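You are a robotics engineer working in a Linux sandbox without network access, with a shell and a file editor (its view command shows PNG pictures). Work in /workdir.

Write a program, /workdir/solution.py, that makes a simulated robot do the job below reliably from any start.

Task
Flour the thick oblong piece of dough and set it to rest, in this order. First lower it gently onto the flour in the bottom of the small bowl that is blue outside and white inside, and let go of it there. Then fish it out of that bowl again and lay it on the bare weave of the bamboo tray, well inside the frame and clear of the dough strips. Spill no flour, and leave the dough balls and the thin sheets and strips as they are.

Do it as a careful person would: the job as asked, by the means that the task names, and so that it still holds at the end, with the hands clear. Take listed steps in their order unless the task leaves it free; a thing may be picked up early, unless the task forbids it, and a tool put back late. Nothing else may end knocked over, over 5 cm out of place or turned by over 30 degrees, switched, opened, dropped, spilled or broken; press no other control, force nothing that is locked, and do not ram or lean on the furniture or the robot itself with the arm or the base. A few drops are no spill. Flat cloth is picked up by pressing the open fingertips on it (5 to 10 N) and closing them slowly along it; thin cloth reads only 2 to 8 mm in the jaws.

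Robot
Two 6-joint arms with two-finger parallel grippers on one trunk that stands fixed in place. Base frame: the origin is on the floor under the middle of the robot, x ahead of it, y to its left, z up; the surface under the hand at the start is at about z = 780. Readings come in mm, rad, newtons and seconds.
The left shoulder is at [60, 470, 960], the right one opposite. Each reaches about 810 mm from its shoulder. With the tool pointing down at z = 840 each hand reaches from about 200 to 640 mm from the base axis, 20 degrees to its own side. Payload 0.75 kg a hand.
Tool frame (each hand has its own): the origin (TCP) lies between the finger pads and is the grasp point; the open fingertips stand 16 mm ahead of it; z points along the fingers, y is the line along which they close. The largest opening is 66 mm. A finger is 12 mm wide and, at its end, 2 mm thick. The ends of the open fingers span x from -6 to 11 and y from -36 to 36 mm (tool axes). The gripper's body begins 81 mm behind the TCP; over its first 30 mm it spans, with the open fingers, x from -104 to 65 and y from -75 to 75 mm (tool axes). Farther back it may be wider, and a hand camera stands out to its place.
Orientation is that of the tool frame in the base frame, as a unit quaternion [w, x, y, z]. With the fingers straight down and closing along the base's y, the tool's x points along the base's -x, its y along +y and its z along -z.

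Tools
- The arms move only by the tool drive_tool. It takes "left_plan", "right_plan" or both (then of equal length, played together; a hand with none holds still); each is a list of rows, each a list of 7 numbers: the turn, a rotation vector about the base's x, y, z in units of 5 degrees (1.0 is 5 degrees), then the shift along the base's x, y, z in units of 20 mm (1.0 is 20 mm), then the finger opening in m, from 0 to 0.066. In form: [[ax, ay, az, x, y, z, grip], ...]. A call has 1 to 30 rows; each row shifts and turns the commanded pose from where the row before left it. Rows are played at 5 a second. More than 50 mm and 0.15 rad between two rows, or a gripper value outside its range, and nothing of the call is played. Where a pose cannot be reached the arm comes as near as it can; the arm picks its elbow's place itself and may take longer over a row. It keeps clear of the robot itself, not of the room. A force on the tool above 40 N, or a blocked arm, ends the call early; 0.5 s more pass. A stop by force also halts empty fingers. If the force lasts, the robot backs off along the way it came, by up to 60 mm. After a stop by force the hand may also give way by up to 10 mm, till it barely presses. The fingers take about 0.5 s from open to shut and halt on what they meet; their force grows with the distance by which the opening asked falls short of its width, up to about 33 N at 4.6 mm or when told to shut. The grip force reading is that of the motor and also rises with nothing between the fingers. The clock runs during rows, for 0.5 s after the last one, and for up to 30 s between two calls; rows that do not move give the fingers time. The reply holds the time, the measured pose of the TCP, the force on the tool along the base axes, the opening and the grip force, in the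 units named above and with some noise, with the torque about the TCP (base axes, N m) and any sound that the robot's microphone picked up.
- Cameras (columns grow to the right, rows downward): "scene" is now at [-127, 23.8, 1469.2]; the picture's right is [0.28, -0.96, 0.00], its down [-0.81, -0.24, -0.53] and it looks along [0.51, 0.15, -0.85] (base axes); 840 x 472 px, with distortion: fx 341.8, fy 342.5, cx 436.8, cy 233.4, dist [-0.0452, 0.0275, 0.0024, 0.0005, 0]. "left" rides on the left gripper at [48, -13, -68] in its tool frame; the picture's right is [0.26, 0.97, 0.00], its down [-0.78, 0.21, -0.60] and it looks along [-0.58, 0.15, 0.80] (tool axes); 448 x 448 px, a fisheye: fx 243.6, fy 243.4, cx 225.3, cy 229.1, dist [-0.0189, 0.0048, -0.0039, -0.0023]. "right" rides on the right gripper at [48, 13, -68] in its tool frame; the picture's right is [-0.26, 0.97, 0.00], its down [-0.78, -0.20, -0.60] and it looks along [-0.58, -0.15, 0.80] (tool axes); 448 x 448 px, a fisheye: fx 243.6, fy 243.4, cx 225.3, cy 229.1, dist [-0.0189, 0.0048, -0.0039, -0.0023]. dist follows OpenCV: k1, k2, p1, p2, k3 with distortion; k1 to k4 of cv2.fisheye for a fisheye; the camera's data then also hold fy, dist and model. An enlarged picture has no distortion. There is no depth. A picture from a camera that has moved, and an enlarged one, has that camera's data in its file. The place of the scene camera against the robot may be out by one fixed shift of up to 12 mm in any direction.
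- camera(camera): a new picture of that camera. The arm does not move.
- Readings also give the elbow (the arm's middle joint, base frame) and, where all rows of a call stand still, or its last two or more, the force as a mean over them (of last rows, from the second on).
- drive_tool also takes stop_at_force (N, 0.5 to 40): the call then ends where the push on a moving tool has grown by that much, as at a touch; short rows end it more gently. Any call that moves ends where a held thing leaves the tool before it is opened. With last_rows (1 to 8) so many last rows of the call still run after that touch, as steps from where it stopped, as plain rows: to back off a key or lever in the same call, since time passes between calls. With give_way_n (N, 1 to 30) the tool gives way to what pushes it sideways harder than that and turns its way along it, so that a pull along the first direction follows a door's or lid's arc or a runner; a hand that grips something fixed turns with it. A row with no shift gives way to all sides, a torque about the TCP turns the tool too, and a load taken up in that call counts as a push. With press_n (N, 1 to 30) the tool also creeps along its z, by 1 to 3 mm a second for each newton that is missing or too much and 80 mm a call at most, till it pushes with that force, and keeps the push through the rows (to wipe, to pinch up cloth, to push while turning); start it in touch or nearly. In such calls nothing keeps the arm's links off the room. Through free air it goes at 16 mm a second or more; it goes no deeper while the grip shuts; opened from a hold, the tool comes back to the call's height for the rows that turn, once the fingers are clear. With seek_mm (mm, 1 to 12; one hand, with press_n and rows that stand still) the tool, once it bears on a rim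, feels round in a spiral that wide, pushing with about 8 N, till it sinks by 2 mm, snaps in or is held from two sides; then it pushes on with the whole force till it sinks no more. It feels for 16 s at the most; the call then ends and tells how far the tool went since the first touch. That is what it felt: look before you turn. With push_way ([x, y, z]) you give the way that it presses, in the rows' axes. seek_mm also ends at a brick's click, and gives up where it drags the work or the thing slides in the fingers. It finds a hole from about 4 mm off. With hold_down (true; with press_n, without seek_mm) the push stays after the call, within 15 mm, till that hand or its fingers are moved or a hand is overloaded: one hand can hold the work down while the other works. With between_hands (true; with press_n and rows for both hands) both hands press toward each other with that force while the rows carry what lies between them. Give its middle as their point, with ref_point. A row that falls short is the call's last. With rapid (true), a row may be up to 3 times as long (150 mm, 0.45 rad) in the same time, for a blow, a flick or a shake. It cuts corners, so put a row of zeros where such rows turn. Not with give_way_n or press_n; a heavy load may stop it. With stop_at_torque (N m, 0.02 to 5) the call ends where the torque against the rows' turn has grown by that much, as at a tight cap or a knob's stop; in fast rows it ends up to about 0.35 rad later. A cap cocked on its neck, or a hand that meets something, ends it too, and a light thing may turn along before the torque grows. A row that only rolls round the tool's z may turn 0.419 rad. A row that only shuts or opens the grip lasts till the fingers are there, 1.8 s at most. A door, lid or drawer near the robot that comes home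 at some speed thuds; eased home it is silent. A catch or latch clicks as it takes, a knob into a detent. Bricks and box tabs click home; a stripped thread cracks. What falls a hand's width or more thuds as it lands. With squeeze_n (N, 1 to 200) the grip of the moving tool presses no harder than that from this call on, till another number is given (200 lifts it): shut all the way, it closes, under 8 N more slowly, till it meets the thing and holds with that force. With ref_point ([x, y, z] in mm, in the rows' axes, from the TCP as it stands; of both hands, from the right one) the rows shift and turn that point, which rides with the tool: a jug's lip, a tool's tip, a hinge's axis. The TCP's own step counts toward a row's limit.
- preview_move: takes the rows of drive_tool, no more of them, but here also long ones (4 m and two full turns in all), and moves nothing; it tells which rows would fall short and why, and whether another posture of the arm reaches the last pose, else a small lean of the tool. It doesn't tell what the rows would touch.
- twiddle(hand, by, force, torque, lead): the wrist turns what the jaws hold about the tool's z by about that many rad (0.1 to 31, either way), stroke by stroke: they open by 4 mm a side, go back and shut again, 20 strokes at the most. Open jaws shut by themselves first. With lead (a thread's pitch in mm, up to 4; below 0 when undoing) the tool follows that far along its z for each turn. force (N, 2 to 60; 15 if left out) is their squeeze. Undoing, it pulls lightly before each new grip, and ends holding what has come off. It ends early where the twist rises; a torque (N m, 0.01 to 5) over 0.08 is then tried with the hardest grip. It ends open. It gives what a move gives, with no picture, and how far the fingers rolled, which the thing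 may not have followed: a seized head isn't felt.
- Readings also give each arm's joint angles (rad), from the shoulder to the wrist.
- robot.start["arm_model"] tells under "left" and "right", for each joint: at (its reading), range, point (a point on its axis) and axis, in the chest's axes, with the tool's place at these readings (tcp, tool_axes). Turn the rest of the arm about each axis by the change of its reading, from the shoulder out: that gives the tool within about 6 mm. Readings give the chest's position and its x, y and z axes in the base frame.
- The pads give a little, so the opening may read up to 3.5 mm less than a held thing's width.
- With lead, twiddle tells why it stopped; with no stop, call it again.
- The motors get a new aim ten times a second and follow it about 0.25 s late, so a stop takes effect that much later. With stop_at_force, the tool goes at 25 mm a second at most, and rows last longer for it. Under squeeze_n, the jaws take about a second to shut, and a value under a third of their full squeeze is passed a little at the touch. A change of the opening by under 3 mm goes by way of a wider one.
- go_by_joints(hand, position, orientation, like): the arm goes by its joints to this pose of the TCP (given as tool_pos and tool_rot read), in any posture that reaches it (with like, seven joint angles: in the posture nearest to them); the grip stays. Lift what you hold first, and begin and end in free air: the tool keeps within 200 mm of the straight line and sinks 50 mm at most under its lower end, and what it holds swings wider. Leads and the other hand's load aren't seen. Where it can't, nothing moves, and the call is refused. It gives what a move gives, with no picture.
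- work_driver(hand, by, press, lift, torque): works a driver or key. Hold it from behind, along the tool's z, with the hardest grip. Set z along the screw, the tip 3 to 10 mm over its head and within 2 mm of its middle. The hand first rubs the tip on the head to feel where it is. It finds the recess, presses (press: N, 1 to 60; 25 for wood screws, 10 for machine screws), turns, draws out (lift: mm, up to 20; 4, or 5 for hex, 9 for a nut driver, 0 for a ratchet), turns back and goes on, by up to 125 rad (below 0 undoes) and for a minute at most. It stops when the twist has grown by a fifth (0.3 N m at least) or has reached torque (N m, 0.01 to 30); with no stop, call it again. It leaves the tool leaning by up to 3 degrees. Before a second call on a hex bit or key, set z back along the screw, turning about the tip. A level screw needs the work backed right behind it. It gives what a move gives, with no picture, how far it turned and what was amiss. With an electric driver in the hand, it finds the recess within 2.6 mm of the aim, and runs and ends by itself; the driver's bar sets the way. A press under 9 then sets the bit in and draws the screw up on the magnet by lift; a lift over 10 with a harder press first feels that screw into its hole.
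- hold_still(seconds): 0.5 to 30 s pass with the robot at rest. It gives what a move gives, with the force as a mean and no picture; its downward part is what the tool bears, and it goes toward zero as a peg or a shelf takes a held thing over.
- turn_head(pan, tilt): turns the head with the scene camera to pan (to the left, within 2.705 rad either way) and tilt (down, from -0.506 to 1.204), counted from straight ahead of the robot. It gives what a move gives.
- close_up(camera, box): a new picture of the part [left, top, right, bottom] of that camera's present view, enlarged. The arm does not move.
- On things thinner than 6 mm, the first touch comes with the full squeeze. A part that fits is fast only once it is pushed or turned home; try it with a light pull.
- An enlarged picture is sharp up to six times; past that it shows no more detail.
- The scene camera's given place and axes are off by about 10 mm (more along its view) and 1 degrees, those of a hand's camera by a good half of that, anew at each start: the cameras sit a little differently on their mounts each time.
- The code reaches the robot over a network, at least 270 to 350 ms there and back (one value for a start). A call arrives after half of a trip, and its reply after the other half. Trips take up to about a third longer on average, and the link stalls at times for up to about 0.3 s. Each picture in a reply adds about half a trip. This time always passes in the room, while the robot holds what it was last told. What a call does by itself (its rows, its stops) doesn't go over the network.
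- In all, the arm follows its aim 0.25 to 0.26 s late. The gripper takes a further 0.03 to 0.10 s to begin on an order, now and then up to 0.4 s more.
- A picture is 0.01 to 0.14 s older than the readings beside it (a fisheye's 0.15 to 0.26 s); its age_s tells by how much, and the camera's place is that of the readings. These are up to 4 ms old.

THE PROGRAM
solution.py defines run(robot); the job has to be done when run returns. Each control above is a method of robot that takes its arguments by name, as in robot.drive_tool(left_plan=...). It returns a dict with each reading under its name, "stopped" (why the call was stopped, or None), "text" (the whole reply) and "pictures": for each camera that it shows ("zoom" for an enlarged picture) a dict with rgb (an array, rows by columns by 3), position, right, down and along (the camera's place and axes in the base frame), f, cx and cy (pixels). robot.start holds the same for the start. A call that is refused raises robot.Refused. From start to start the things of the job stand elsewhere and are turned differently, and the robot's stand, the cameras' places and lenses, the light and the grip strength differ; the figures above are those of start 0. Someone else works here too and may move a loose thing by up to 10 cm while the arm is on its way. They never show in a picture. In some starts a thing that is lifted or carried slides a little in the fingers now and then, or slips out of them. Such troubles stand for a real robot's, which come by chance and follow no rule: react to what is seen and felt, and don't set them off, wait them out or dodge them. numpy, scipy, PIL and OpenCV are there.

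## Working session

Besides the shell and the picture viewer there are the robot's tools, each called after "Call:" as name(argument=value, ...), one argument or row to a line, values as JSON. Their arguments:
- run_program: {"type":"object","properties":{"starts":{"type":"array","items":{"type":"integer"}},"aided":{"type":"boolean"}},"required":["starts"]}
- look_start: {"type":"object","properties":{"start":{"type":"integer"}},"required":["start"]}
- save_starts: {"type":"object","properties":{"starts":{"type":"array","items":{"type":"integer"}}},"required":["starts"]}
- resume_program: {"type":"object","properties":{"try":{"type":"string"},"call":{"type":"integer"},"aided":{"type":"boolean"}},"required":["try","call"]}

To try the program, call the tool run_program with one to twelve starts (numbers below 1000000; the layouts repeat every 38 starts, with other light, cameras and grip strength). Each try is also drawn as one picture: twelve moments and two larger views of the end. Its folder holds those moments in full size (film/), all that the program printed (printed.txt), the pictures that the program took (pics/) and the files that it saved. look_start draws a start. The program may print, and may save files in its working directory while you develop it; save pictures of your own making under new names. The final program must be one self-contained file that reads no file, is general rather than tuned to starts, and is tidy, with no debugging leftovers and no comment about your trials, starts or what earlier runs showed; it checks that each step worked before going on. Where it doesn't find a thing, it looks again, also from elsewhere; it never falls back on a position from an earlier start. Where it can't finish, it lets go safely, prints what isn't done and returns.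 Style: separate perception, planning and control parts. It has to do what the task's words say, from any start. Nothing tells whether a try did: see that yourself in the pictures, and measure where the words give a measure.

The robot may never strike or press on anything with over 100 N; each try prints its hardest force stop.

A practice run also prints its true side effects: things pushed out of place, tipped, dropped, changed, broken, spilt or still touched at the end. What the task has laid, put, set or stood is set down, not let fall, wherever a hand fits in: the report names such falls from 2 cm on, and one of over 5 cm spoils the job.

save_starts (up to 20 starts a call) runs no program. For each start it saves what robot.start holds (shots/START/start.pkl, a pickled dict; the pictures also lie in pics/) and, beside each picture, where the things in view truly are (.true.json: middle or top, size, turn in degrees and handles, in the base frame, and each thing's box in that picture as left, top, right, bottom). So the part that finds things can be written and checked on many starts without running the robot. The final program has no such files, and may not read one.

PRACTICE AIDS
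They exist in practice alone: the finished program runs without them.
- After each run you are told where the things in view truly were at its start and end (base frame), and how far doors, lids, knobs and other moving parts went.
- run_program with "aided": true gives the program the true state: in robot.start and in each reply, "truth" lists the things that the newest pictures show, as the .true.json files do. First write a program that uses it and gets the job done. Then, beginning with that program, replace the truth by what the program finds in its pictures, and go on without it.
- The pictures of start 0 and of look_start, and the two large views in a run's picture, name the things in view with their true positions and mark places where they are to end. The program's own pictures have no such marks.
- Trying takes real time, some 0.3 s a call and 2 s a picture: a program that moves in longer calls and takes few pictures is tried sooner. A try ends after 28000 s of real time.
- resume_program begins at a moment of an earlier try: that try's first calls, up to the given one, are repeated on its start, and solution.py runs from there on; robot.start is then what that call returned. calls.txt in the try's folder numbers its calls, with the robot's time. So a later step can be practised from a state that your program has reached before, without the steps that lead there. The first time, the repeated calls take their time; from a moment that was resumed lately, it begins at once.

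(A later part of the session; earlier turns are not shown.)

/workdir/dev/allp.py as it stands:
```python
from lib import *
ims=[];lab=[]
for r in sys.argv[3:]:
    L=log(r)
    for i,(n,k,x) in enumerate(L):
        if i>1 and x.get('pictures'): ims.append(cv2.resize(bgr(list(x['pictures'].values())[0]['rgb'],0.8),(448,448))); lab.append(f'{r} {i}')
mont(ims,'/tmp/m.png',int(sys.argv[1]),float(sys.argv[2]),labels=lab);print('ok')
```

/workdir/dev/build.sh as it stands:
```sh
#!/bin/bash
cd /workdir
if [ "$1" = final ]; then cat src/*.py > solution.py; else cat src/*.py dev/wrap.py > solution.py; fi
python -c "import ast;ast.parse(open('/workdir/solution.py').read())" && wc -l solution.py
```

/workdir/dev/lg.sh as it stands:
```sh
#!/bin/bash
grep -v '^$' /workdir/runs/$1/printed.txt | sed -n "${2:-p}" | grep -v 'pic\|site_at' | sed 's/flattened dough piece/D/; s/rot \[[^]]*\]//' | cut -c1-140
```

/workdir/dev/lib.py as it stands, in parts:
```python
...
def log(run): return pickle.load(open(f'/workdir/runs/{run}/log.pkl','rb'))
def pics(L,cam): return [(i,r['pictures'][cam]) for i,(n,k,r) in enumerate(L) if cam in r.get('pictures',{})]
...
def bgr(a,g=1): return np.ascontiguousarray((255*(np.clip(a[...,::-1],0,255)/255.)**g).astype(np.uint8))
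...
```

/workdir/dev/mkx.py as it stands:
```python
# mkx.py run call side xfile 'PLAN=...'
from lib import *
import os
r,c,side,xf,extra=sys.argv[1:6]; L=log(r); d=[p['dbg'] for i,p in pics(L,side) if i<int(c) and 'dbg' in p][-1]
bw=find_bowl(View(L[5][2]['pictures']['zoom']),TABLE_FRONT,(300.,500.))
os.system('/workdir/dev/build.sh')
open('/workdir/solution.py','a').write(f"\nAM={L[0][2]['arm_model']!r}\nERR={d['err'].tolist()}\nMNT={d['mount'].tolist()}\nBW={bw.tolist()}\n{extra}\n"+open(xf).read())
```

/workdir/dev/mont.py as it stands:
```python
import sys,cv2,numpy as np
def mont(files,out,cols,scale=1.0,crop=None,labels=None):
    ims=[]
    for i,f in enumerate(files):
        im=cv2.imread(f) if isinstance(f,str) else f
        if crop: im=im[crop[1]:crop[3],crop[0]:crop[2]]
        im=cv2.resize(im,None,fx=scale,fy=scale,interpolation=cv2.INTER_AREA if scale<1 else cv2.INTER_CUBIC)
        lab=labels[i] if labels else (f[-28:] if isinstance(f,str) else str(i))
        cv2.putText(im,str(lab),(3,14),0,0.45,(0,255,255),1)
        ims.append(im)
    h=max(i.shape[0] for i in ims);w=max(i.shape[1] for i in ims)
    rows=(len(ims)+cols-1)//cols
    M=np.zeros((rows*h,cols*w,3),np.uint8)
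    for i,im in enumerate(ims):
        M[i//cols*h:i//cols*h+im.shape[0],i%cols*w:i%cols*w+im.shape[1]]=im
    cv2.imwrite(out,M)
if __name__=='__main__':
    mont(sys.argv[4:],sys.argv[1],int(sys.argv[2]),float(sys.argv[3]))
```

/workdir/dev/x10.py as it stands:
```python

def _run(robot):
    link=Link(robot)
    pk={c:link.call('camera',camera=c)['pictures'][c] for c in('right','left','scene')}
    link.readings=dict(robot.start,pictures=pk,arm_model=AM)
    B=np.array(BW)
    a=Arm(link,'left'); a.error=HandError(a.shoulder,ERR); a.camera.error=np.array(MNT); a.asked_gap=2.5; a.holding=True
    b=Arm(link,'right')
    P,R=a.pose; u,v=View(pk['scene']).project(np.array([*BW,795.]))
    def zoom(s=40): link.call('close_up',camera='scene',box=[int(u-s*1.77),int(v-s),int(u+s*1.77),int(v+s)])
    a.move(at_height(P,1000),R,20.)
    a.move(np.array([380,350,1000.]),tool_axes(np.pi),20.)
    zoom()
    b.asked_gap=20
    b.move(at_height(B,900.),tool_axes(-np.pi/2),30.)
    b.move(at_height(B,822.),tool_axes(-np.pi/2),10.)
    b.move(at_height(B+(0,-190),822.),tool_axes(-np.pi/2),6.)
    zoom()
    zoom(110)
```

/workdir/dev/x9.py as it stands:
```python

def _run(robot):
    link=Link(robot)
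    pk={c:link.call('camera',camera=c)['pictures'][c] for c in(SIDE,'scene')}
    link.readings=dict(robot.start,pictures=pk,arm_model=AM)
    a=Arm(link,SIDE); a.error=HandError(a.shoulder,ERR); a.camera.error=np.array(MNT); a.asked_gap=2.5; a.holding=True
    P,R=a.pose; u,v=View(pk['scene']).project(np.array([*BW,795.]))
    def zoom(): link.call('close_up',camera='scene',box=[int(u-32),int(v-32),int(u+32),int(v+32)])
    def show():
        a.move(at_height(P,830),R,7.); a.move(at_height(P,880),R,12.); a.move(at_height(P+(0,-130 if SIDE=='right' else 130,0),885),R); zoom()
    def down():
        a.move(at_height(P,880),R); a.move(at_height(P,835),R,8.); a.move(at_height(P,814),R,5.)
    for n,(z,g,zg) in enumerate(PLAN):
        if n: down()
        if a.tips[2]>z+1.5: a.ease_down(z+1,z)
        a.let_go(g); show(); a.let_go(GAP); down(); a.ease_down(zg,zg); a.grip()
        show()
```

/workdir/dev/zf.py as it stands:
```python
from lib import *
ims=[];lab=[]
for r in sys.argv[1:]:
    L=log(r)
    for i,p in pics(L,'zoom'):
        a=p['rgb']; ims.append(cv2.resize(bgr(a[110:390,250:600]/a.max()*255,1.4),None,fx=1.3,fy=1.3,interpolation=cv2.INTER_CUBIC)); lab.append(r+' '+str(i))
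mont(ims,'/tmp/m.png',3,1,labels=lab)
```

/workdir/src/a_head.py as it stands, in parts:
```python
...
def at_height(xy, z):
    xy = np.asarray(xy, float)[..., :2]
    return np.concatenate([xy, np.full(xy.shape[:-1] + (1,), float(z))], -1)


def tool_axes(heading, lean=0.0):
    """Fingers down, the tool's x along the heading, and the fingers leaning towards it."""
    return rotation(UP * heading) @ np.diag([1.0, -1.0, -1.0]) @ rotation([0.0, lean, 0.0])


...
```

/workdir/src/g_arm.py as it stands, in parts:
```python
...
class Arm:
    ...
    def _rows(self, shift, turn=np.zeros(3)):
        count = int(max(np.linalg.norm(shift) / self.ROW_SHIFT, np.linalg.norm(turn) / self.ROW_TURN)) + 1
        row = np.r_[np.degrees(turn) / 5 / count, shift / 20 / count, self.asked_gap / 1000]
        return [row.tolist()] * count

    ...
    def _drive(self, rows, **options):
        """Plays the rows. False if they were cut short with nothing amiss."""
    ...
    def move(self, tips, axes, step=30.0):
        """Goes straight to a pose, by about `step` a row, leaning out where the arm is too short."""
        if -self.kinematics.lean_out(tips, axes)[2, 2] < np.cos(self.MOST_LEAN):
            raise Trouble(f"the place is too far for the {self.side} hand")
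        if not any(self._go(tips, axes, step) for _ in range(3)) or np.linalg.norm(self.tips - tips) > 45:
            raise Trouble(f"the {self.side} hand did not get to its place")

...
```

```bash
cd /workdir/runs; for r in 004_start2 005_start2 006_start2 007_start2 008_start2 014_start8 015_start8 017_start2 018_start2; do echo "## $r $(grep -h '^SQ\|^G0' $r/solution.py | tr '\n' ' ')"; grep -v '^$' $r/printed.txt | cut -c1-135 | head -26; done
```

```text
## 004_start2 
[{'name': 'flattened dough piece', 'centre': [427.0, -265.0, 784.0], 'corners': [[450.0, -232.0, 788.0], [401.0, -232.0, 782.0], [397.0
1 turn_head t 1.4 stopped None []
t: 1.4
left_tool_pos: [306.9, 178.6, 1115.6]
left_tool_rot: [-0.003, 0.0, 1.0, 0.005]
left_force: [0.3, 0.0, 0.0]
left_ft_torque: [0.09, -0.06, 0.04]
left_finger_gap: 66.1
left_finger_force: 0.0
left_joint angles: [0.869, 0.106, 0.0, 1.253, -0.002, 1.794, 0.867]
left_elbow: [120.0, 401.6, 1254.0]
right_tool_pos: [277.3, -84.8, 1079.2]
right_tool_rot: [-0.003, 0.0, 1.0, -0.005]
right_force: [-3.2, -6.8, -4.3]
right_ft_torque: [0.35, -0.1, 0.05]
right_finger_gap: 66.1
right_finger_force: 0.0
right_joint angles: [1.058, 0.314, 0.0, 1.084, 0.0, 1.758, 1.056]
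right_elbow: [130.2, -337.0, 1230.2]
chest position: [-0.0, 0.0, 960.2]
chest axes: [[1.0, 0.0, 0.0], [0.0, 1.0, 0.0], [0.0, 0.0, 1.0]]
head pan, tilt: [0.099, 0.852]
2 drive_tool t 4.8 stopped None []
    left p [ 296.6  595.3 1052.9] err [-3.4 -4.7  2.9] rot [-1.15  0.23  0.  ] F [-10.8, -5.5, -6.7] gap 66.1 0.0 [-0.499, -0.291, 0.0,
t: 4.8
left_tool_pos: [296.6, 595.3, 1052.9]
## 005_start2 
1 turn_head t 1.3 stopped  []
2 drive_tool t 4.7 stopped  []
    left p [ 295.9  595.4 1052.6] err [-4.1 -4.6  2.6] rot [-1.15  0.   -0.34] F [-10.8, -5.4, -6.7] gap 66.1 0.0 [-0.501, -0.297, 0.0,
3 camera t None stopped  ['scene']
4 drive_tool t 8.7 stopped  []
    right p [ 424.5 -268.2  908.4] err [-2.5 -3.2  8.4] rot [ 0.65  1.3  -0.16] F [2.6, 2.1, 6.9] gap 66.1 0.1 [0.496, 0.298, 0.0, 1.68
5 close_up t None stopped  ['zoom']
6 close_up t None stopped  ['zoom']
7 camera t None stopped  ['right']
8 drive_tool t 12.6 stopped  []
    right p [ 425.9 -268.   832.9] err [-1.1 -3.   7.9] rot [ 0.73  1.38 -0.32] F [3.3, 2.6, 6.1] gap 66.1 0.1 [0.494, 0.426, 0.0, 1.77
9 camera t None stopped  ['right']
10 drive_tool t 15.6 stopped  []
    right p [ 426.5 -267.6  796.3] err [-0.5 -2.6 11.3] rot [0.73 1.22 0.  ] F [2.7, 1.2, 15.3] gap 66.1 0.1 [0.494, 0.503, 0.0, 1.791,
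    dough [427.0, -265.0, 784.0] 789.0 [[450, -232, 788], [401, -232, 782], [397, -295, 782], [446, -301, 788]]
11 camera t None stopped  ['right']
12 drive_tool t 17.7 stopped  []
    right p [ 424.1 -267.3  796. ] err [-2.9 -2.3 11. ] rot [0.49 1.46 0.32] F [3.8, 2.0, 19.4] gap 51.0 7.3 [0.497, 0.499, 0.0, 1.796,
    dough [426.0, -265.0, 784.0] 790.0 [[449, -232, 788], [399, -232, 782], [397, -296, 782], [446, -301, 788]]
13 camera t None stopped  ['right']
14 drive_tool t 19.8 stopped stopped in row 4 (right hand): the held thing left the tool; the comma []
    right p [ 420.7 -268.   797.1] err [ -6.3  -3.  -52.9] rot [0.08 2.35 0.16] F [-1.2, 0.0, 0.8] gap 50.5 0.1 [0.501, 0.497, 0.0, 1.7
    dough [422.0, -266.0, 784.0] 790.0 [[443, -302, 788], [444, -233, 788], [394, -234, 783], [398, -302, 783]]
15 camera t None stopped  ['right']
16 close_up t None stopped  ['zoom']
17 hold_still t 25.6 stopped  []
## 006_start2 SQ=1.0;G=0.0 
1 preview_move t None stopped  []
{'stopped': None, 'text': 'every row is in reach', 'every row is in reach': '', 'truth': [{'name': 'flattened dough piece', 'centre': [
2 preview_move t None stopped  []
right hand would fall short: row 1 (row 1: joint 2 at its end (1 is at the shoulder); short by 402.0 mm and 0.0 rad; no clear posture r
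3 camera t None stopped  ['scene']
4 drive_tool t 17.8 stopped  []
    right p [ 425.5 -267.8  796.2] err [-1.5 -2.8 -0.8] rot [ 0.65  1.62 -0.16] F [4.8, 0.9, -1.2] gap 66.1 0.1 [0.494, 0.501, 0.0, 1.7
5 drive_tool t 19.6 stopped  []
    right p [ 424.1 -268.6  796.6] err [-2.9 -3.6 -0.4] rot [ 0.41  1.86 -0.16] F [2.0, 1.9, -0.7] gap 47.9 0.2 [0.496, 0.501, 0.0, 1.7
    dough [426.0, -265.0, 784.0] 790.0 [[447, -301, 788], [449, -232, 788], [399, -232, 782], [401, -300, 783]]
6 hold_still t 21.4 stopped  []
    right p [ 423.9 -268.7  796.6] err [-3.1 -3.7 -0.4] rot [ 0.41  1.86 -0.16] F [2.6, 1.2, 0.1] gap 47.7 1.0 [0.496, 0.501, 0.0, 1.79
    dough [426.0, -265.0, 784.0] 790.0 [[447, -301, 788], [449, -232, 788], [399, -232, 782], [401, -301, 783]]
7 camera t None stopped  ['right']
8 drive_tool t 24.2 stopped stopped in row 7 (right hand): the held thing left the tool; the comma []
    right p [ 419.9 -270.2  829.4] err [ -7.1  -5.2 -20.6] rot [-0.16  2.92 -0.16] F [5.8, 3.1, 4.5] gap 26.3 0.0 [0.497, 0.433, 0.0, 1
    dough [416.0, -268.0, 785.0] 791.0 [[438, -305, 788], [439, -235, 788], [390, -235, 782], [392, -303, 783]]
## 007_start2 SQ=2.0;G=0.0 
1 camera t None stopped  ['scene']
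2 drive_tool t 17.1 stopped  []
    right p [ 425.5 -267.8  796.2] err [-1.5 -2.8 -0.8] rot [ 0.65  1.62 -0.16] F [5.1, 0.9, -1.0] gap 66.1 0.1 [0.494, 0.501, 0.0, 1.7
3 drive_tool t 19.9 stopped  []
    right p [ 423.3 -268.4  796.6] err [-3.7 -3.4 -0.4] rot [ 0.08  1.86 -0.16] F [1.7, 2.4, -0.7] gap 34.5 0.4 [0.497, 0.501, 0.0, 1.7
    dough [424.0, -266.0, 785.0] 792.0 [[447, -302, 788], [446, -233, 788], [396, -231, 782], [400, -301, 782]]
4 hold_still t 21.7 stopped  []
    right p [ 423.  -267.7  796.5] err [-4.  -2.7 -0.5] rot [0.32 1.94 0.  ] F [3.4, 1.8, 0.1] gap 23.1 1.3 [0.497, 0.501, 0.0, 1.794, 
    dough [422.0, -265.0, 787.0] 797.0 [[447, -302, 787], [445, -232, 788], [394, -230, 782], [400, -300, 782]]
5 camera t None stopped  ['right']
6 drive_tool t 24.9 stopped  []
    right p [ 418.9 -269.7  839.2] err [ -8.1  -4.7 -10.8] rot [-0.41  3.65  0.16] F [-2.7, -0.9, -11.1] gap 15.8 1.9 [0.497, 0.419, 0.
    dough [419.0, -269.0, 826.0] 842.0 [[444, -305, 825], [441, -237, 819], [393, -233, 816], [398, -302, 819]]
7 camera t None stopped  ['right']
8 close_up t None stopped  ['zoom']
9 hold_still t 29.8 stopped  []
    right p [ 420.4 -269.5  841.6] err [-6.6 -4.5 -8.4] rot [-0.24  3.32  0.08] F [4.2, 2.9, -7.6] gap 12.0 1.9 [0.496, 0.415, 0.0, 1.7
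    dough [420.0, -269.0, 827.0] 846.0 [[446, -304, 825], [442, -239, 818], [394, -236, 815], [411, -310, 825]]
10 hold_still t 33.6 stopped  []
    right p [ 421.1 -269.6  842.6] err [-5.9 -4.6 -7.4] rot [-0.08  3.16  0.08] F [5.7, 2.9, -6.1] gap 11.9 1.7 [0.496, 0.414, 0.0, 1.7
    dough [421.0, -269.0, 828.0] 847.0 [[447, -304, 826], [442, -238, 819], [395, -236, 815], [412, -310, 826]]
11 hold_still t 37.4 stopped  []
    right p [ 421.3 -269.4  843. ] err [-5.7 -4.4 -7. ] rot [-0.08  3.16  0.08] F [4.0, 1.6, -5.5] gap 11.9 1.5 [0.496, 0.412, 0.0, 1.7
    dough [421.0, -269.0, 829.0] 848.0 [[447, -304, 826], [443, -238, 820], [395, -236, 816], [412, -310, 827]]
12 drive_tool t 39.9 stopped  []
    right p [ 426.3 -267.9  797.3] err [-0.7 -2.9  7.3] rot [0.49 1.3  0.16] F [5.7, 2.2, 6.1] gap 11.9 1.7 [0.496, 0.499, 0.0, 1.792, 
## 008_start2 SQ=5.0;G=0.028 
1 camera t None stopped  ['scene']
2 drive_tool t 17.1 stopped  []
    right p [ 425.5 -267.8  796.2] err [-1.5 -2.8 -0.8] rot [ 0.65  1.62 -0.16] F [5.1, 0.9, -1.0] gap 66.1 0.1 [0.494, 0.501, 0.0, 1.7
3 drive_tool t 21.5 stopped  []
    right p [ 423.2 -268.1  796.6] err [-3.8 -3.1 -0.4] rot [0.16 1.94 0.16] F [2.4, 1.3, -0.3] gap 27.8 0.8 [0.497, 0.501, 0.0, 1.792,
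    dough [423.0, -266.0, 786.0] 795.0 [[447, -303, 787], [445, -232, 788], [394, -231, 782], [400, -301, 782]]
4 hold_still t 23.4 stopped  []
    right p [ 423.1 -268.1  796.6] err [-3.9 -3.1 -0.4] rot [0.32 2.11 0.16] F [2.0, 0.9, -0.1] gap 28.0 1.1 [0.497, 0.501, 0.0, 1.792,
    dough [423.0, -266.0, 786.0] 795.0 [[447, -303, 787], [445, -232, 788], [394, -231, 782], [400, -301, 782]]
5 camera t None stopped  ['right']
6 drive_tool t 26.1 stopped  []
    right p [ 419.  -269.9  839.5] err [ -8.   -4.9 -10.5] rot [-0.41  3.65  0.32] F [-3.4, -1.5, -9.5] gap 27.9 0.6 [0.497, 0.419, 0.0
    dough [419.0, -269.0, 825.0] 837.0 [[443, -305, 827], [441, -236, 820], [390, -236, 815], [396, -304, 822]]
7 camera t None stopped  ['right']
8 close_up t None stopped  ['zoom']
9 hold_still t 30.9 stopped  []
    right p [ 420.4 -269.5  841.4] err [-6.6 -4.5 -8.6] rot [-0.24  3.48  0.32] F [1.3, 1.3, -7.9] gap 27.9 0.5 [0.496, 0.417, 0.0, 1.7
    dough [420.0, -268.0, 826.0] 839.0 [[444, -305, 828], [442, -236, 819], [395, -234, 814], [398, -303, 823]]
10 hold_still t 34.8 stopped  []
    right p [ 421.  -269.2  842.5] err [-6.  -4.2 -7.5] rot [-0.24  3.32  0.32] F [3.6, 2.2, -5.9] gap 27.9 0.9 [0.496, 0.415, 0.0, 1.7
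    dough [421.0, -268.0, 827.0] 840.0 [[445, -305, 829], [443, -236, 820], [396, -234, 815], [399, -303, 824]]
11 hold_still t 38.6 stopped  []
    right p [ 421.6 -269.   843.4] err [-5.4 -4.  -6.6] rot [-0.08  3.16  0.32] F [3.7, 1.3, -5.8] gap 27.9 0.6 [0.496, 0.414, 0.0, 1.7
    dough [421.0, -268.0, 828.0] 841.0 [[445, -305, 830], [443, -236, 820], [396, -234, 815], [399, -303, 825]]
12 drive_tool t 41.0 stopped  []
    right p [ 425.8 -267.7  797.2] err [-1.2 -2.7  7.2] rot [0.73 1.54 0.32] F [4.9, 2.9, 5.1] gap 27.9 0.5 [0.494, 0.499, 0.0, 1.791, 
## 014_start8 
1 camera t None stopped  ['scene']
2 drive_tool t 52.8 stopped  []
[472.1, -215.2, 796.5] [-0.5, -0.3, 7.8] 21.7 0.6
3 camera t None stopped  ['right']
4 close_up t None stopped  ['zoom']
    dough [470.0, -215.0, 788.0] 802.0 [[495, -182, 787], [447, -179, 784], [444, -250, 782], [490, -252, 786]]
5 drive_tool t 56.6 stopped  []
[464.6, -218.2, 833.4] [7.8, 4.9, -6.0] 18.6 0.1
6 camera t None stopped  ['right']
7 close_up t None stopped  ['zoom']
    dough [462.0, -220.0, 787.0] 801.0 [[488, -187, 787], [440, -183, 784], [436, -254, 782], [482, -257, 786]]
8 drive_tool t 59.9 stopped  []
[466.5, -214.3, 849.4] [-12.8, -8.2, -0.9] 18.6 0.1
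9 hold_still t 68.8 stopped  []
10 camera t None stopped  ['right']
11 close_up t None stopped  ['zoom']
    dough [462.0, -220.0, 787.0] 801.0 [[488, -187, 787], [440, -183, 784], [436, -254, 782], [482, -257, 786]]
12 drive_tool t 72.2 stopped  []
[471.7, -212.4, 801.4] [1.9, 1.1, 9.2] 18.7 0.2
13 drive_tool t 75.2 stopped  []
[471.8, -212.8, 801.1] [3.7, 2.7, 1.3] 59.8 0.0
14 drive_tool t 77.3 stopped  []
[464.9, -217.4, 845.2] [0.0, -0.4, -9.4] 60.2 0.1
15 camera t None stopped  ['right']
16 close_up t None stopped  ['zoom']
    dough [439.0, -222.0, 785.0] 794.0 [[463, -260, 787], [463, -186, 788], [413, -182, 782], [417, -265, 782]]
## 015_start8 SQ=2.5 
1 camera t None stopped  ['scene']
2 drive_tool t 52.3 stopped stopped in row 9 (right hand): the held thing left the tool; the comma []
[472.3, -215.4, 796.6] [4.6, 2.8, 0.7] 32.3 0.3
3 drive_tool t 53.7 stopped  []
[472.3, -215.3, 796.6] [4.2, 2.2, 1.0] 19.2 1.7
4 drive_tool t 55.2 stopped  []
[472.4, -215.5, 796.6] [4.2, 2.9, 0.7] 13.6 2.2
5 camera t None stopped  ['right']
6 close_up t None stopped  ['zoom']
    dough [471.0, -215.0, 788.0] 803.0 [[496, -182, 787], [450, -178, 783], [445, -250, 782], [492, -252, 786]]
7 drive_tool t 58.0 stopped  []
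[471.8, -216.1, 796.7] [5.6, 4.0, -2.6] 8.8 2.2
8 drive_tool t 59.0 stopped  []
[470.9, -216.4, 796.6] [4.3, 2.8, -4.7] 5.8 3.8
9 drive_tool t 60.1 stopped  []
[469.0, -217.4, 797.0] [4.7, 2.4, -7.7] 5.8 3.4
10 drive_tool t 62.2 stopped  []
[469.6, -217.2, 840.3] [0.5, 0.5, -9.1] 5.7 3.4
11 camera t None stopped  ['right']
12 close_up t None stopped  ['zoom']
    dough [469.0, -217.0, 831.0] 853.0 [[494, -182, 826], [446, -180, 825], [444, -253, 825], [490, -253, 828]]
13 drive_tool t 65.4 stopped  []
[471.5, -214.3, 857.5] [-12.9, -7.5, -1.1] 5.7 2.9
14 hold_still t 74.3 stopped  []
15 drive_tool t 75.4 stopped  []
[472.8, -214.5, 859.1] [-5.8, -3.4, -0.3] 5.6 3.0
## 017_start2 G0=32;NS=6;SQ=3 
1 camera t None stopped  ['scene']
2 drive_tool t 40.0 stopped  []
[420.7, -262.8, 807.1] [-1.1, -0.2, -1.9] 66.1 0.0
3 drive_tool t 41.4 stopped  []
[420.6, -262.9, 807.1] [-0.6, 1.6, -2.2] 32.0 0.2
4 drive_tool t 42.7 stopped  []
[422.6, -262.4, 806.1] [0.6, 1.7, 5.1] 32.0 0.0
5 drive_tool t 43.7 stopped  []
[423.1, -262.4, 804.5] [2.5, 2.5, 6.3] 32.0 0.1
6 drive_tool t 44.8 stopped  []
[423.4, -262.6, 803.3] [2.9, 1.6, 6.5] 32.0 0.1
7 drive_tool t 45.8 stopped  []
[423.8, -262.2, 801.9] [0.9, 1.3, 8.6] 32.0 0.0
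8 drive_tool t 46.8 stopped  []
[424.5, -262.1, 801.0] [1.9, 0.8, 9.9] 32.0 0.2
9 drive_tool t 47.9 stopped  []
[424.8, -262.0, 799.9] [-1.9, -0.6, 11.9] 32.0 0.1
10 drive_tool t 48.9 stopped  []
[425.5, -261.4, 799.0] [0.6, 0.0, 14.2] 32.0 0.0
11 camera t None stopped  ['right']
12 close_up t None stopped  ['zoom']
    dough [427.0, -264.0, 784.0] 790.0 [[450, -229, 788], [401, -231, 783], [402, -300, 783], [446, -302, 788]]
13 drive_tool t 52.3 stopped stopped in row 6 (right hand): the held thing left the tool; the comma []
[426.2, -261.4, 798.5] [-1.7, -0.5, 1.5] 17.1 0.0
14 drive_tool t 53.9 stopped  []
[426.5, -261.3, 798.8] [-1.0, -0.3, 1.2] 13.4 0.0
## 018_start2 G0=32;NS=6;SQ=3 
1 camera t None stopped  ['scene']
2 drive_tool t 40.0 stopped  []
[420.6, -262.8, 807.1] [-1.3, -0.4, -1.9] 66.1 0.0
3 drive_tool t 41.6 stopped  []
[420.6, -262.9, 807.1] [-1.0, 1.5, -2.3] 32.0 0.2
4 drive_tool t 42.9 stopped  []
[422.5, -262.2, 806.1] [0.7, 2.0, 5.2] 32.0 0.0
5 drive_tool t 43.9 stopped  []
[422.9, -262.2, 804.9] [4.5, 3.4, 6.2] 32.0 0.1
6 drive_tool t 45.0 stopped  []
[423.1, -262.5, 803.5] [2.8, 1.5, 6.4] 32.0 0.1
7 drive_tool t 46.0 stopped  []
[423.8, -262.2, 801.9] [1.8, 2.3, 8.9] 32.0 0.0
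8 drive_tool t 47.0 stopped  []
[424.5, -262.2, 800.9] [1.6, 0.6, 10.0] 32.0 0.2
9 drive_tool t 48.1 stopped  []
[424.8, -262.0, 799.9] [-1.7, -0.6, 12.0] 32.0 0.1
10 drive_tool t 49.1 stopped  []
[425.4, -261.5, 798.9] [0.6, 0.0, 14.2] 32.0 0.0
11 camera t None stopped  ['right']
12 close_up t None stopped  ['zoom']
    dough [427.0, -264.0, 784.0] 790.0 [[450, -229, 788], [401, -231, 783], [402, -300, 783], [446, -303, 788]]
13 drive_tool t 52.4 stopped  []
[426.2, -261.5, 798.4] [-0.8, -0.5, 11.7] 13.5 2.6
14 drive_tool t 53.6 stopped  []
[426.1, -261.4, 798.2] [2.2, 2.4, 10.9] 12.5 1.6
```

```bash
cd /workdir/dev; sed -i 's/a.move(at_height(P,814),R,5.)/a.move(at_height(P,820),R,5.)/' x9.py; python mkx.py 021_start7 52 right x9.py 'SIDE="right";GAP=30;PLAN=[(811,20,810)]'; tail -14 ../runs/014_start8/solution.py
```

```text
1304 solution.py
GAP=19.

def main(x):
    def d(rows,**k):
        r=x.call('drive_tool',right_plan=[[0,0,0,a/20,b/20,c/20,g/1000] for a,b,c,g in rows],**k); print(r['right_tool_pos'],r['right_force'],r['right_finger_gap'],r['right_finger_force'])
    def pic(z): x.call('camera',camera='right'); x.zoom([465,-200,z],45); x.dough()
    x.call('camera',camera='scene')
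    G=GAP
    d([(0,0,0,float(g)) for g in np.linspace(62,G,11)]); pic(795)
    d([(0,0,10,G)]*6); pic(830)
    d([(-20,20,0,G)]*3+[(20,-20,0,G)]*3); x.call('hold_still',seconds=8); pic(830)
    d([(0,0,-10,G)]*5+[(0,0,-4,G)]*2); d([(0,0,0,g) for g in(25,32,40,50,60)]); d([(0,0,12,60)]*6); pic(790)
    x.call('turn_head',pan=0,tilt=-0.5)
    print('\n'*3000)
```

Call:
resume_program(
  try="021_start7",
  call=52,
  aided=true,
)

```text
start 7: the program ran to its end; ended at 119 s after 27 calls; force stops 0; side effects: dough piece is still touched; picture: runs/031_start7/film.png
truly, at the start (base frame, mm): flattened dough piece middle [427.0, -165.0, 784.0]; cereal bowl middle [304.0, 57.0, 814.0], turned -105.0 degrees; bamboo tray middle [730.0, 473.0, 796.0], turned -90.0 degrees; floury dough bowl middle [608.0, 108.0, 827.0], turned -90.0 degrees; dough lump middle [616.0, 124.0, 827.0]; purple spatula middle [522.0, -246.0, 784.0], turned -151.0 degrees
truly, at the end (base frame, mm): flattened dough piece middle [303.0, -70.0, 891.0]; cereal bowl middle [304.0, 57.0, 814.0], turned -104.0 degrees; bamboo tray middle [730.0, 473.0, 796.0], turned -90.0 degrees; purple spatula middle [522.0, -246.0, 784.0], turned -151.0 degrees; floury dough bowl middle [608.0, 108.0, 827.0], turned -90.0 degrees; dough lump middle [616.0, 124.0, 827.0]; dough sheet middle [676.0, -235.0, 782.0]; pasta machine crank middle [503.0, -445.0, 871.0], turned to -0.0 degrees (shut 0.0, open 360.0)
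truly, parts that move: pasta machine crank turns from 0 (shut) to 360 (open) degrees: -0 at the start, -0 to -0 on the way, -0 at the end; right wide noodle roller turns from 0 (shut) to 360 (open) degrees: 0 at the start, 0 to 0 on the way, 0 at the end; right fine noodle roller turns from 0 (shut) to 360 (open) degrees: 0 at the start, 0 to 0 on the way, 0 at the end; plain roller turns from 0 (shut) to 360 (open) degrees: -0 at the start, -0 to -0 on the way, -0 at the end; thickness dial turns from 0 (shut) to 270 (open) degrees: 45 at the start, 45 to 45 on the way, 45 at the end
```

```bash
cd /workdir/dev; ./lg.sh 031_start7 | cut -c1-100 | grep -v sink; python zf.py 031_start7; cp /tmp/m.png /tmp/m1.png; python allp.py 4 0.7 014_start8 008_start2
```

```text
      TRUE D [305.0, 54.0, 824.0] 851.0
      TRUE cereal bowl [304.0, 57.0, 814.0] 
      TRUE bamboo tray [730.0, 473.0, 796.0] 
      TRUE D [305.0, 54.0, 819.0] 847.0
      TRUE D [305.0, 54.0, 817.0] 845.0
      TRUE D [305.0, 54.0, 814.0] 841.0
      TRUE D [302.0, 53.0, 808.0] 834.0
[7] t88 let_go [20] [298.8  62.8 805.9] F [-4. -8.  1.] gap 20.7 0.1
[8] t90 r [300.6  64.8 826.9] err [ 1.   1.3 -3.1]  hd -85 lean 0 F [12. 27. -1.] gap 20.4 0.1
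[9] t92 r [298.   58.9 869.6] err [ -1.6  -4.6 -10.4]  hd -85 lean 1 F [11. 26. -1.] gap 20.4 0.2
[10] t94 r [302.3 -61.4 895. ] err [ 2.8  5.  10. ]  hd -85 lean 2 F [10. 17. -1.] gap 20.4 0.1
[12] t96 let_go [30] [302.4 -62.9 895.5] F [ 4.  7. -5.] gap 29.9 0.0
[13] t98 r [297.6  64.8 874.3] err [-1.9  1.3 -5.7]  hd -85 lean 3 F [-12. -28.  -3.] gap 29.9 0.0
[14] t100 r [298.5  60.9 834.6] err [-1.1 -2.7 -0.4]  hd -85 lean 1 F [2. 6. 5.] gap 29.9 0.0
[15] t101 r [296.1  59.8 815. ] err [-3.4 -3.8 -5. ]  hd -85 lean 1 F [-12. -29.  -0.] gap 29.9 0.2
   STOP stopped in row 2 (right hand): the held thing left the tool; the commanded pose is now the
      TRUE D [301.0, 53.0, 805.0] 831.0
[23] t112 grip [] [296.5  60.7 807.8] F [ 9. 17.  1.] gap 3.7 2.2
      TRUE D [304.0, 57.0, 823.0] 851.0
[24] t114 r [300.   64.6 828.5] err [ 0.5  1.  -1.5]  hd -85 lean 0 F [-3. -5. -8.] gap 3.7 2.0
      TRUE D [303.0, 55.0, 872.0] 900.0
[25] t116 r [298.3  63.1 878.2] err [-1.2 -0.5 -1.8]  hd -85 lean 2 F [ 4.  6. -7.] gap 3.7 2.1
      TRUE D [303.0, -69.0, 890.0] 919.0
[26] t118 r [299.4 -62.3 897.1] err [-0.1  4.2 12.1]  hd -85 lean 2 F [ 9. 16. -2.] gap 3.7 2.5
ok
```

View /tmp/m1.png

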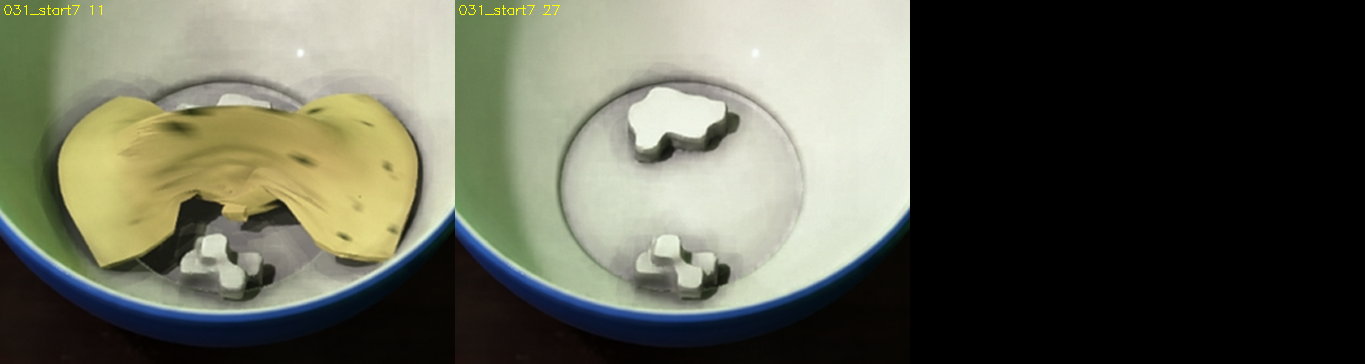

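View /tmp/m.png

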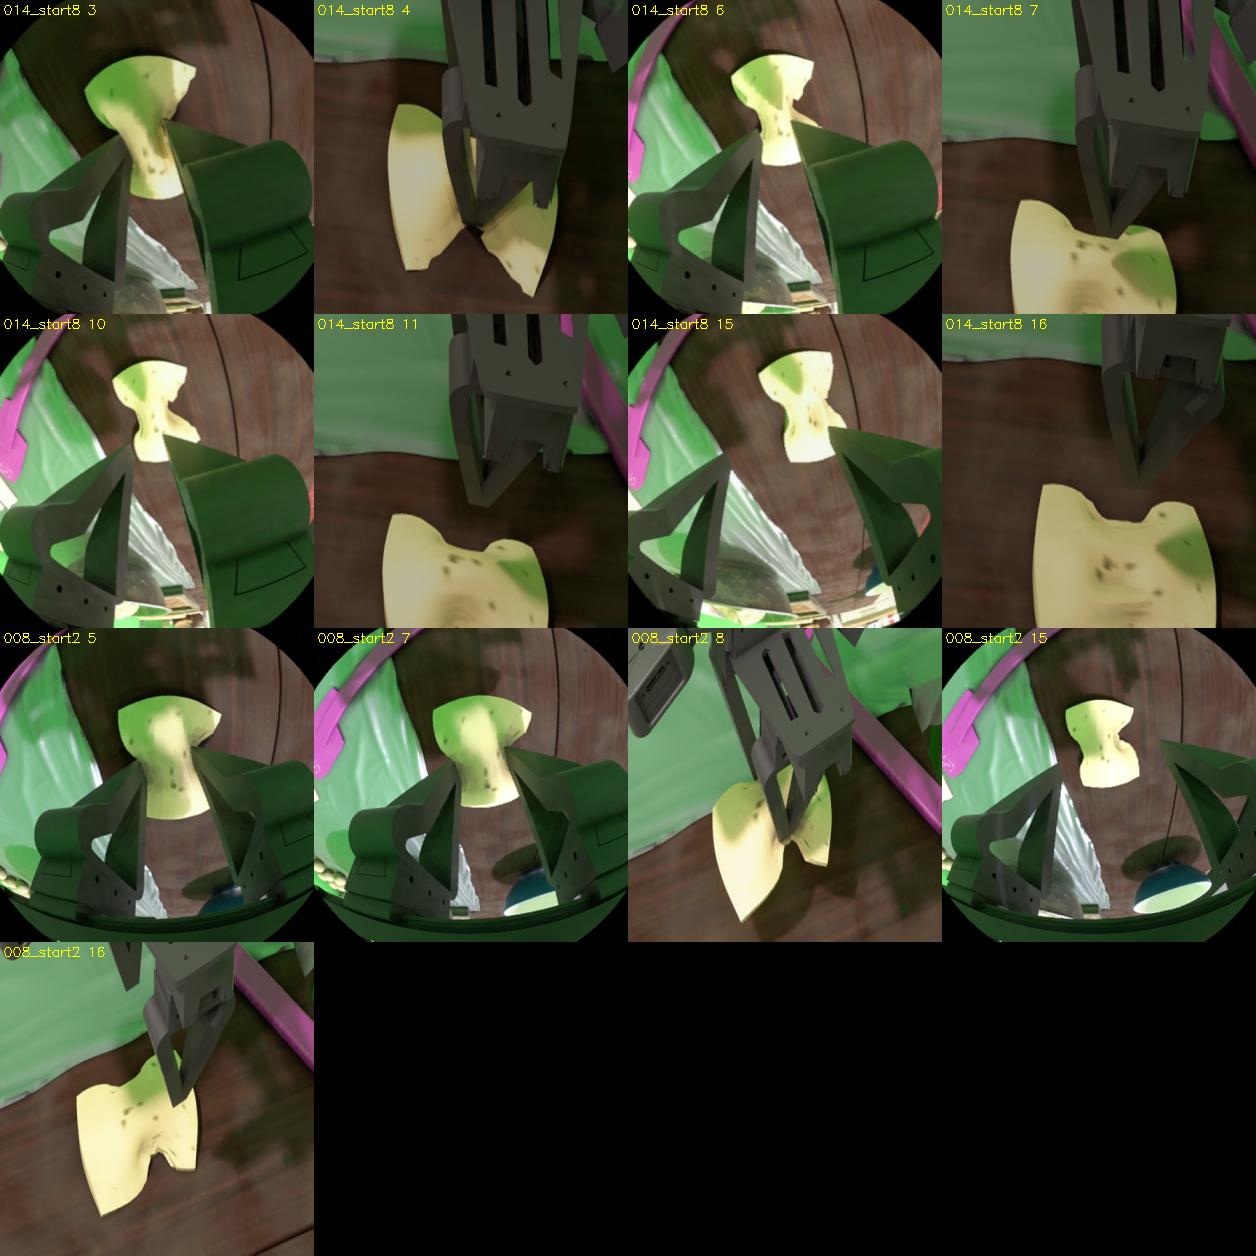

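```bash
cd /workdir/dev; cat > hz.py <<'E'
# hand zooms in the bowl
from lib import *
ims=[];lab=[]
for a in sys.argv[1:]:
  for d in sorted(glob.glob(f'/workdir/runs/{a}*')):
    r=d.split('/')[-1]; L=log(r); Z=[(i,p) for i,p in pics(L,'zoom') if p['rgb'].shape[1]==448]
    if Z: i,p=Z[-1]; ims.append(bgr(p['rgb'])); lab.append(f'{r} {i}')
mont(ims,'/tmp/m.png',3 if len(ims)<7 else 4,.9 if len(ims)<7 else .7,labels=lab)
E
python hz.py 030
python - <<'E'
s=open('x10.py').read()
s=s[:s.index("    b.asked_gap=20")]+'''    b.asked_gap=40; R=tool_axes(-np.pi)
    b.move(at_height(B+(0,-75),900.),R,30.)
    b.move(at_height(B+(0,-75),828.),R,8.)
    b.asked_gap=0; b._drive(b._rows(np.zeros(3))*3,squeeze_n=200)
    b.move(at_height(B+(0,-75),880.),R,5.)
    b.move(at_height(B+(0,-230),890.),R,10.)
    zoom()
    zoom(110)
'''
open('x11.py','w').write(s)
E
python mkx.py 021_start7 83 left x11.py ''
```

```text
1304 solution.py
```

View /tmp/m.png

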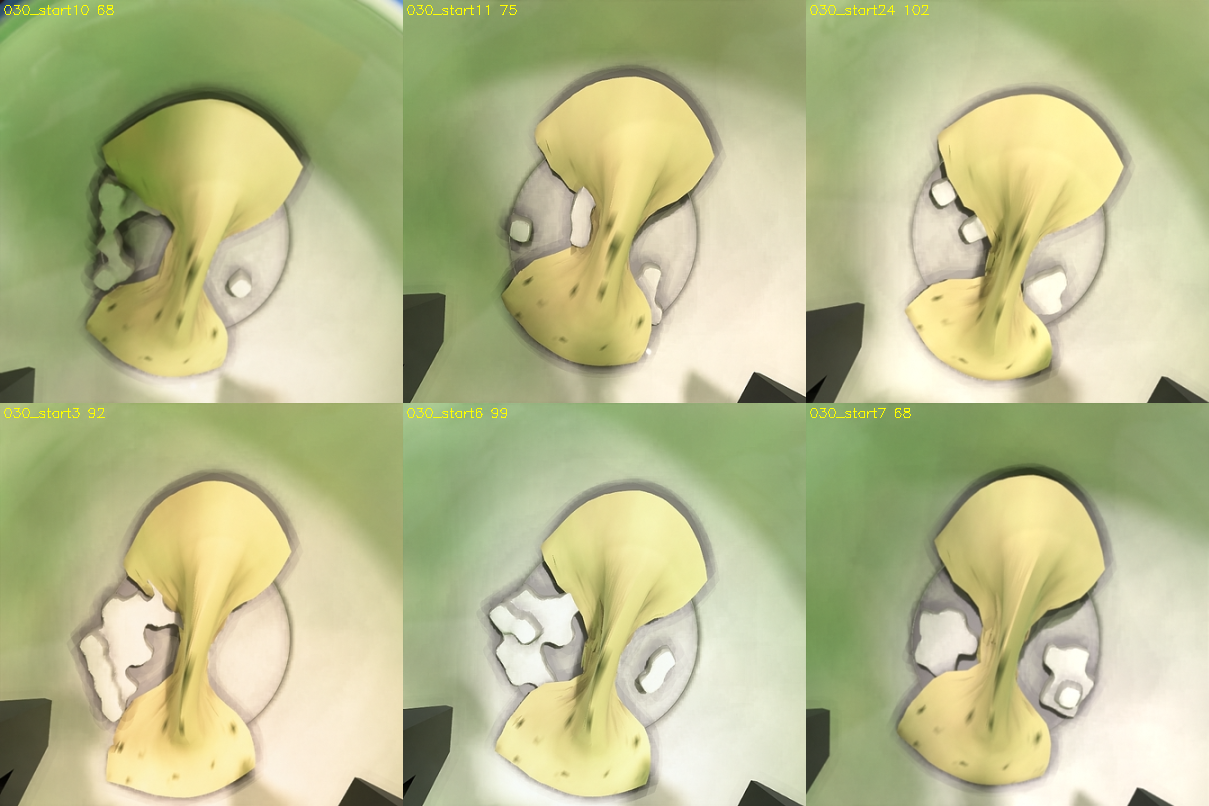

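Call:
resume_program(
  try="021_start7",
  call=83,
  aided=true,
)

```text
start 7: the program ran to its end; ended at 165 s after 13 calls; force stops 0; side effects: cereal bowl was pushed out of place; cereal bowl is still touched; dough piece is still touched; something was spilt; picture: runs/032_start7/film.png
truly, at the start (base frame, mm): flattened dough piece middle [427.0, -165.0, 784.0]; cereal bowl middle [304.0, 57.0, 814.0], turned -105.0 degrees; bamboo tray middle [730.0, 473.0, 796.0], turned -90.0 degrees; floury dough bowl middle [608.0, 108.0, 827.0], turned -90.0 degrees; dough lump middle [616.0, 124.0, 827.0]; purple spatula middle [522.0, -246.0, 784.0], turned -151.0 degrees
truly, at the end (base frame, mm): flattened dough piece middle [381.0, 360.0, 1014.0]; cereal bowl middle [305.0, -113.0, 868.0], turned -108.0 degrees; bamboo tray middle [730.0, 473.0, 796.0], turned -90.0 degrees; purple spatula middle [522.0, -246.0, 784.0], turned -151.0 degrees; pasta machine crank middle [503.0, -445.0, 871.0], turned to -0.0 degrees (shut 0.0, open 360.0); dough lump middle [616.0, 124.0, 827.0]; floury dough bowl middle [608.0, 108.0, 827.0], turned -90.0 degrees; dough sheet middle [676.0, -235.0, 782.0]; plain roller middle [566.0, -498.0, 880.0], turned to -0.0 degrees (shut 0.0, open 360.0)
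truly, parts that move: pasta machine crank turns from 0 (shut) to 360 (open) degrees: -0 at the start, -0 to -0 on the way, -0 at the end; right wide noodle roller turns from 0 (shut) to 360 (open) degrees: 0 at the start, 0 to 0 on the way, 0 at the end; right fine noodle roller turns from 0 (shut) to 360 (open) degrees: 0 at the start, 0 to 0 on the way, 0 at the end; plain roller turns from 0 (shut) to 360 (open) degrees: -0 at the start, -0 to -0 on the way, -0 at the end; thickness dial turns from 0 (shut) to 270 (open) degrees: 45 at the start, 45 to 45 on the way, 45 at the end; left fine noodle roller turns from 0 (shut) to 360 (open) degrees: 0 at the start, 0 to 0 on the way, 0 at the end; left wide noodle roller turns from 0 (shut) to 360 (open) degrees: 0 at the start, 0 to 0 on the way, 0 at the end
```

```bash
cd /workdir/dev; ./lg.sh 030_start3 | sed -n '/^\[90\]/,$p' | cut -c1-120; python - <<'E'
from lib import *
ims=[bgr(p['rgb']) for i,p in pics(log('032_start7'),'zoom')[1:]]+[bgr(p['rgb']) for i,p in pics(log('030_start3'),'zoom')[-2:]]
mont([cv2.resize(i,(840,475)) for i in ims],'/tmp/m.png',2,.85)
E
```

```text
[90] t155 l [303.5 138.7 873.2] err [ 1.1 -0.8 -0.8]  hd 122 lean 0 F [ 3. -2.  6.] gap 66.2 0.2
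    plan_grasp [301.9 138.4] yaw -50 w 17.7 mid [301.1 138.2] area 2881
[93] t158 l [299.6 140.1 838.7] err [-2.3  1.7 -1.3]  hd 130 lean 0 F [-0. -0.  5.] gap 40.0 0.0
[94] t160 l [303.  138.7 815.4] err [ 1.1  0.3 -0.6]  hd 130 lean 0 F [0. 0. 5.] gap 40.0 0.1
[95] t161 sink [8.4] [303.3 138.6 807.2] F [ 2. -3.  5.] gap 40.0 0.0
[96] t162 sink [2.] [303.  138.6 805.9] F [ 1. -1.  5.] gap 40.0 0.1
[97] t164 sink [2.] [303.2 138.4 804.3] F [ 2. -3.  4.] gap 40.0 0.1
      TRUE D [303.0, 141.0, 803.0] 825.0
[99] t168 grip [] [301.5 138.1 802.6] F [ 0. -1.  5.] gap 3.0 11.0
      TRUE D [305.0, 138.0, 844.0] 871.0
[100] t170 l [304.4 135.3 846.5] err [ 2.9 -2.8  3.5]  hd 130 lean 0 F [ -2.  -0. -10.] gap 3.0 10.4
      TRUE D [306.0, 138.0, 871.0] 899.0
[101] t171 l [305.2 135.9 874. ] err [ 0.9  0.5 -0. ]  hd 130 lean 0 F [-3. -0. -9.] gap 3.0 10.4
    yaw_for 0
    detour [349.7 320. ]
      TRUE D [349.0, 319.0, 875.0] 904.0
[102] t174 l [349.1 316.2 878.3] err [-0.6 -3.8  4.3]  hd 153 lean 1 F [12. -8. -2.] gap 3.0 10.6
      TRUE D [625.0, 477.0, 857.0] 887.0
[103] t178 l [627.4 476.3 860.3] err [ -1.2  -0.2 -13.7]  hd 180 lean 2 F [-28.  -2.  -2.] gap 2.9 10.0
    lies_as_before True
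      TRUE D [626.0, 477.0, 809.0] 839.0
[105] t180 l [628.1 476.3 812.3] err [-0.4 -0.2 -0.7]  hd -180 lean 0 F [ 6. -1.  5.] gap 2.9 10.2
      TRUE D [627.0, 477.0, 798.0] 825.0
[106] t182 sink [16.3] [628.6 476.  798.8] F [ 7. -2.  7.] gap 2.9 10.1
[107] t183 sink [2.] [628.  476.  796.5] F [-7. -2.  7.] gap 2.9 9.8
   STOP stopped in row 1 (left hand): the held thing left the tool; the commanded pose is now the 
[109] t186 sink [2.] [627.7 474.7 796. ] F [-6. -1. -0.] gap 3.1 2.9
[110] t187 sink [2.] [628.1 474.6 796. ] F [ 6. -1.  2.] gap 3.3 2.9
      TRUE D [627.0, 475.0, 797.0] 824.0
[111] t188 sink [-2.5] [627.8 474.6 796. ] F [-7. -1. -1.] gap 3.3 2.5
      TRUE D [627.0, 450.0, 797.0] 823.0
[112] t191 let_go [66.] [625.9 476.1 794.8] F [-9.  0. -1.] gap 66.2 0.0
[113] t194 l [629.5 476.1 870.3] err [ 3.6 -0.  -3.7]  hd -179 lean 0 F [-1. -0. -8.] gap 66.2 0.0
[114] t196 l [631.8 477.4 909.8] err [2.3 1.3 1.8]  hd -179 lean 2 F [ 4. -1. -6.] gap 66.2 0.1
[115] t199 l [ 305.4  560.8 1060.6] err [ 5.5  0.7 20.6]  hd -180 lean 2 F [11.  3.  6.] gap 66.2 0.1
    plan_grasp [642.9 437.5] yaw 152 w 41.4 mid [643.3 434.1] area 5100
Done: the floured dough rests on the tray's bare weave.
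```

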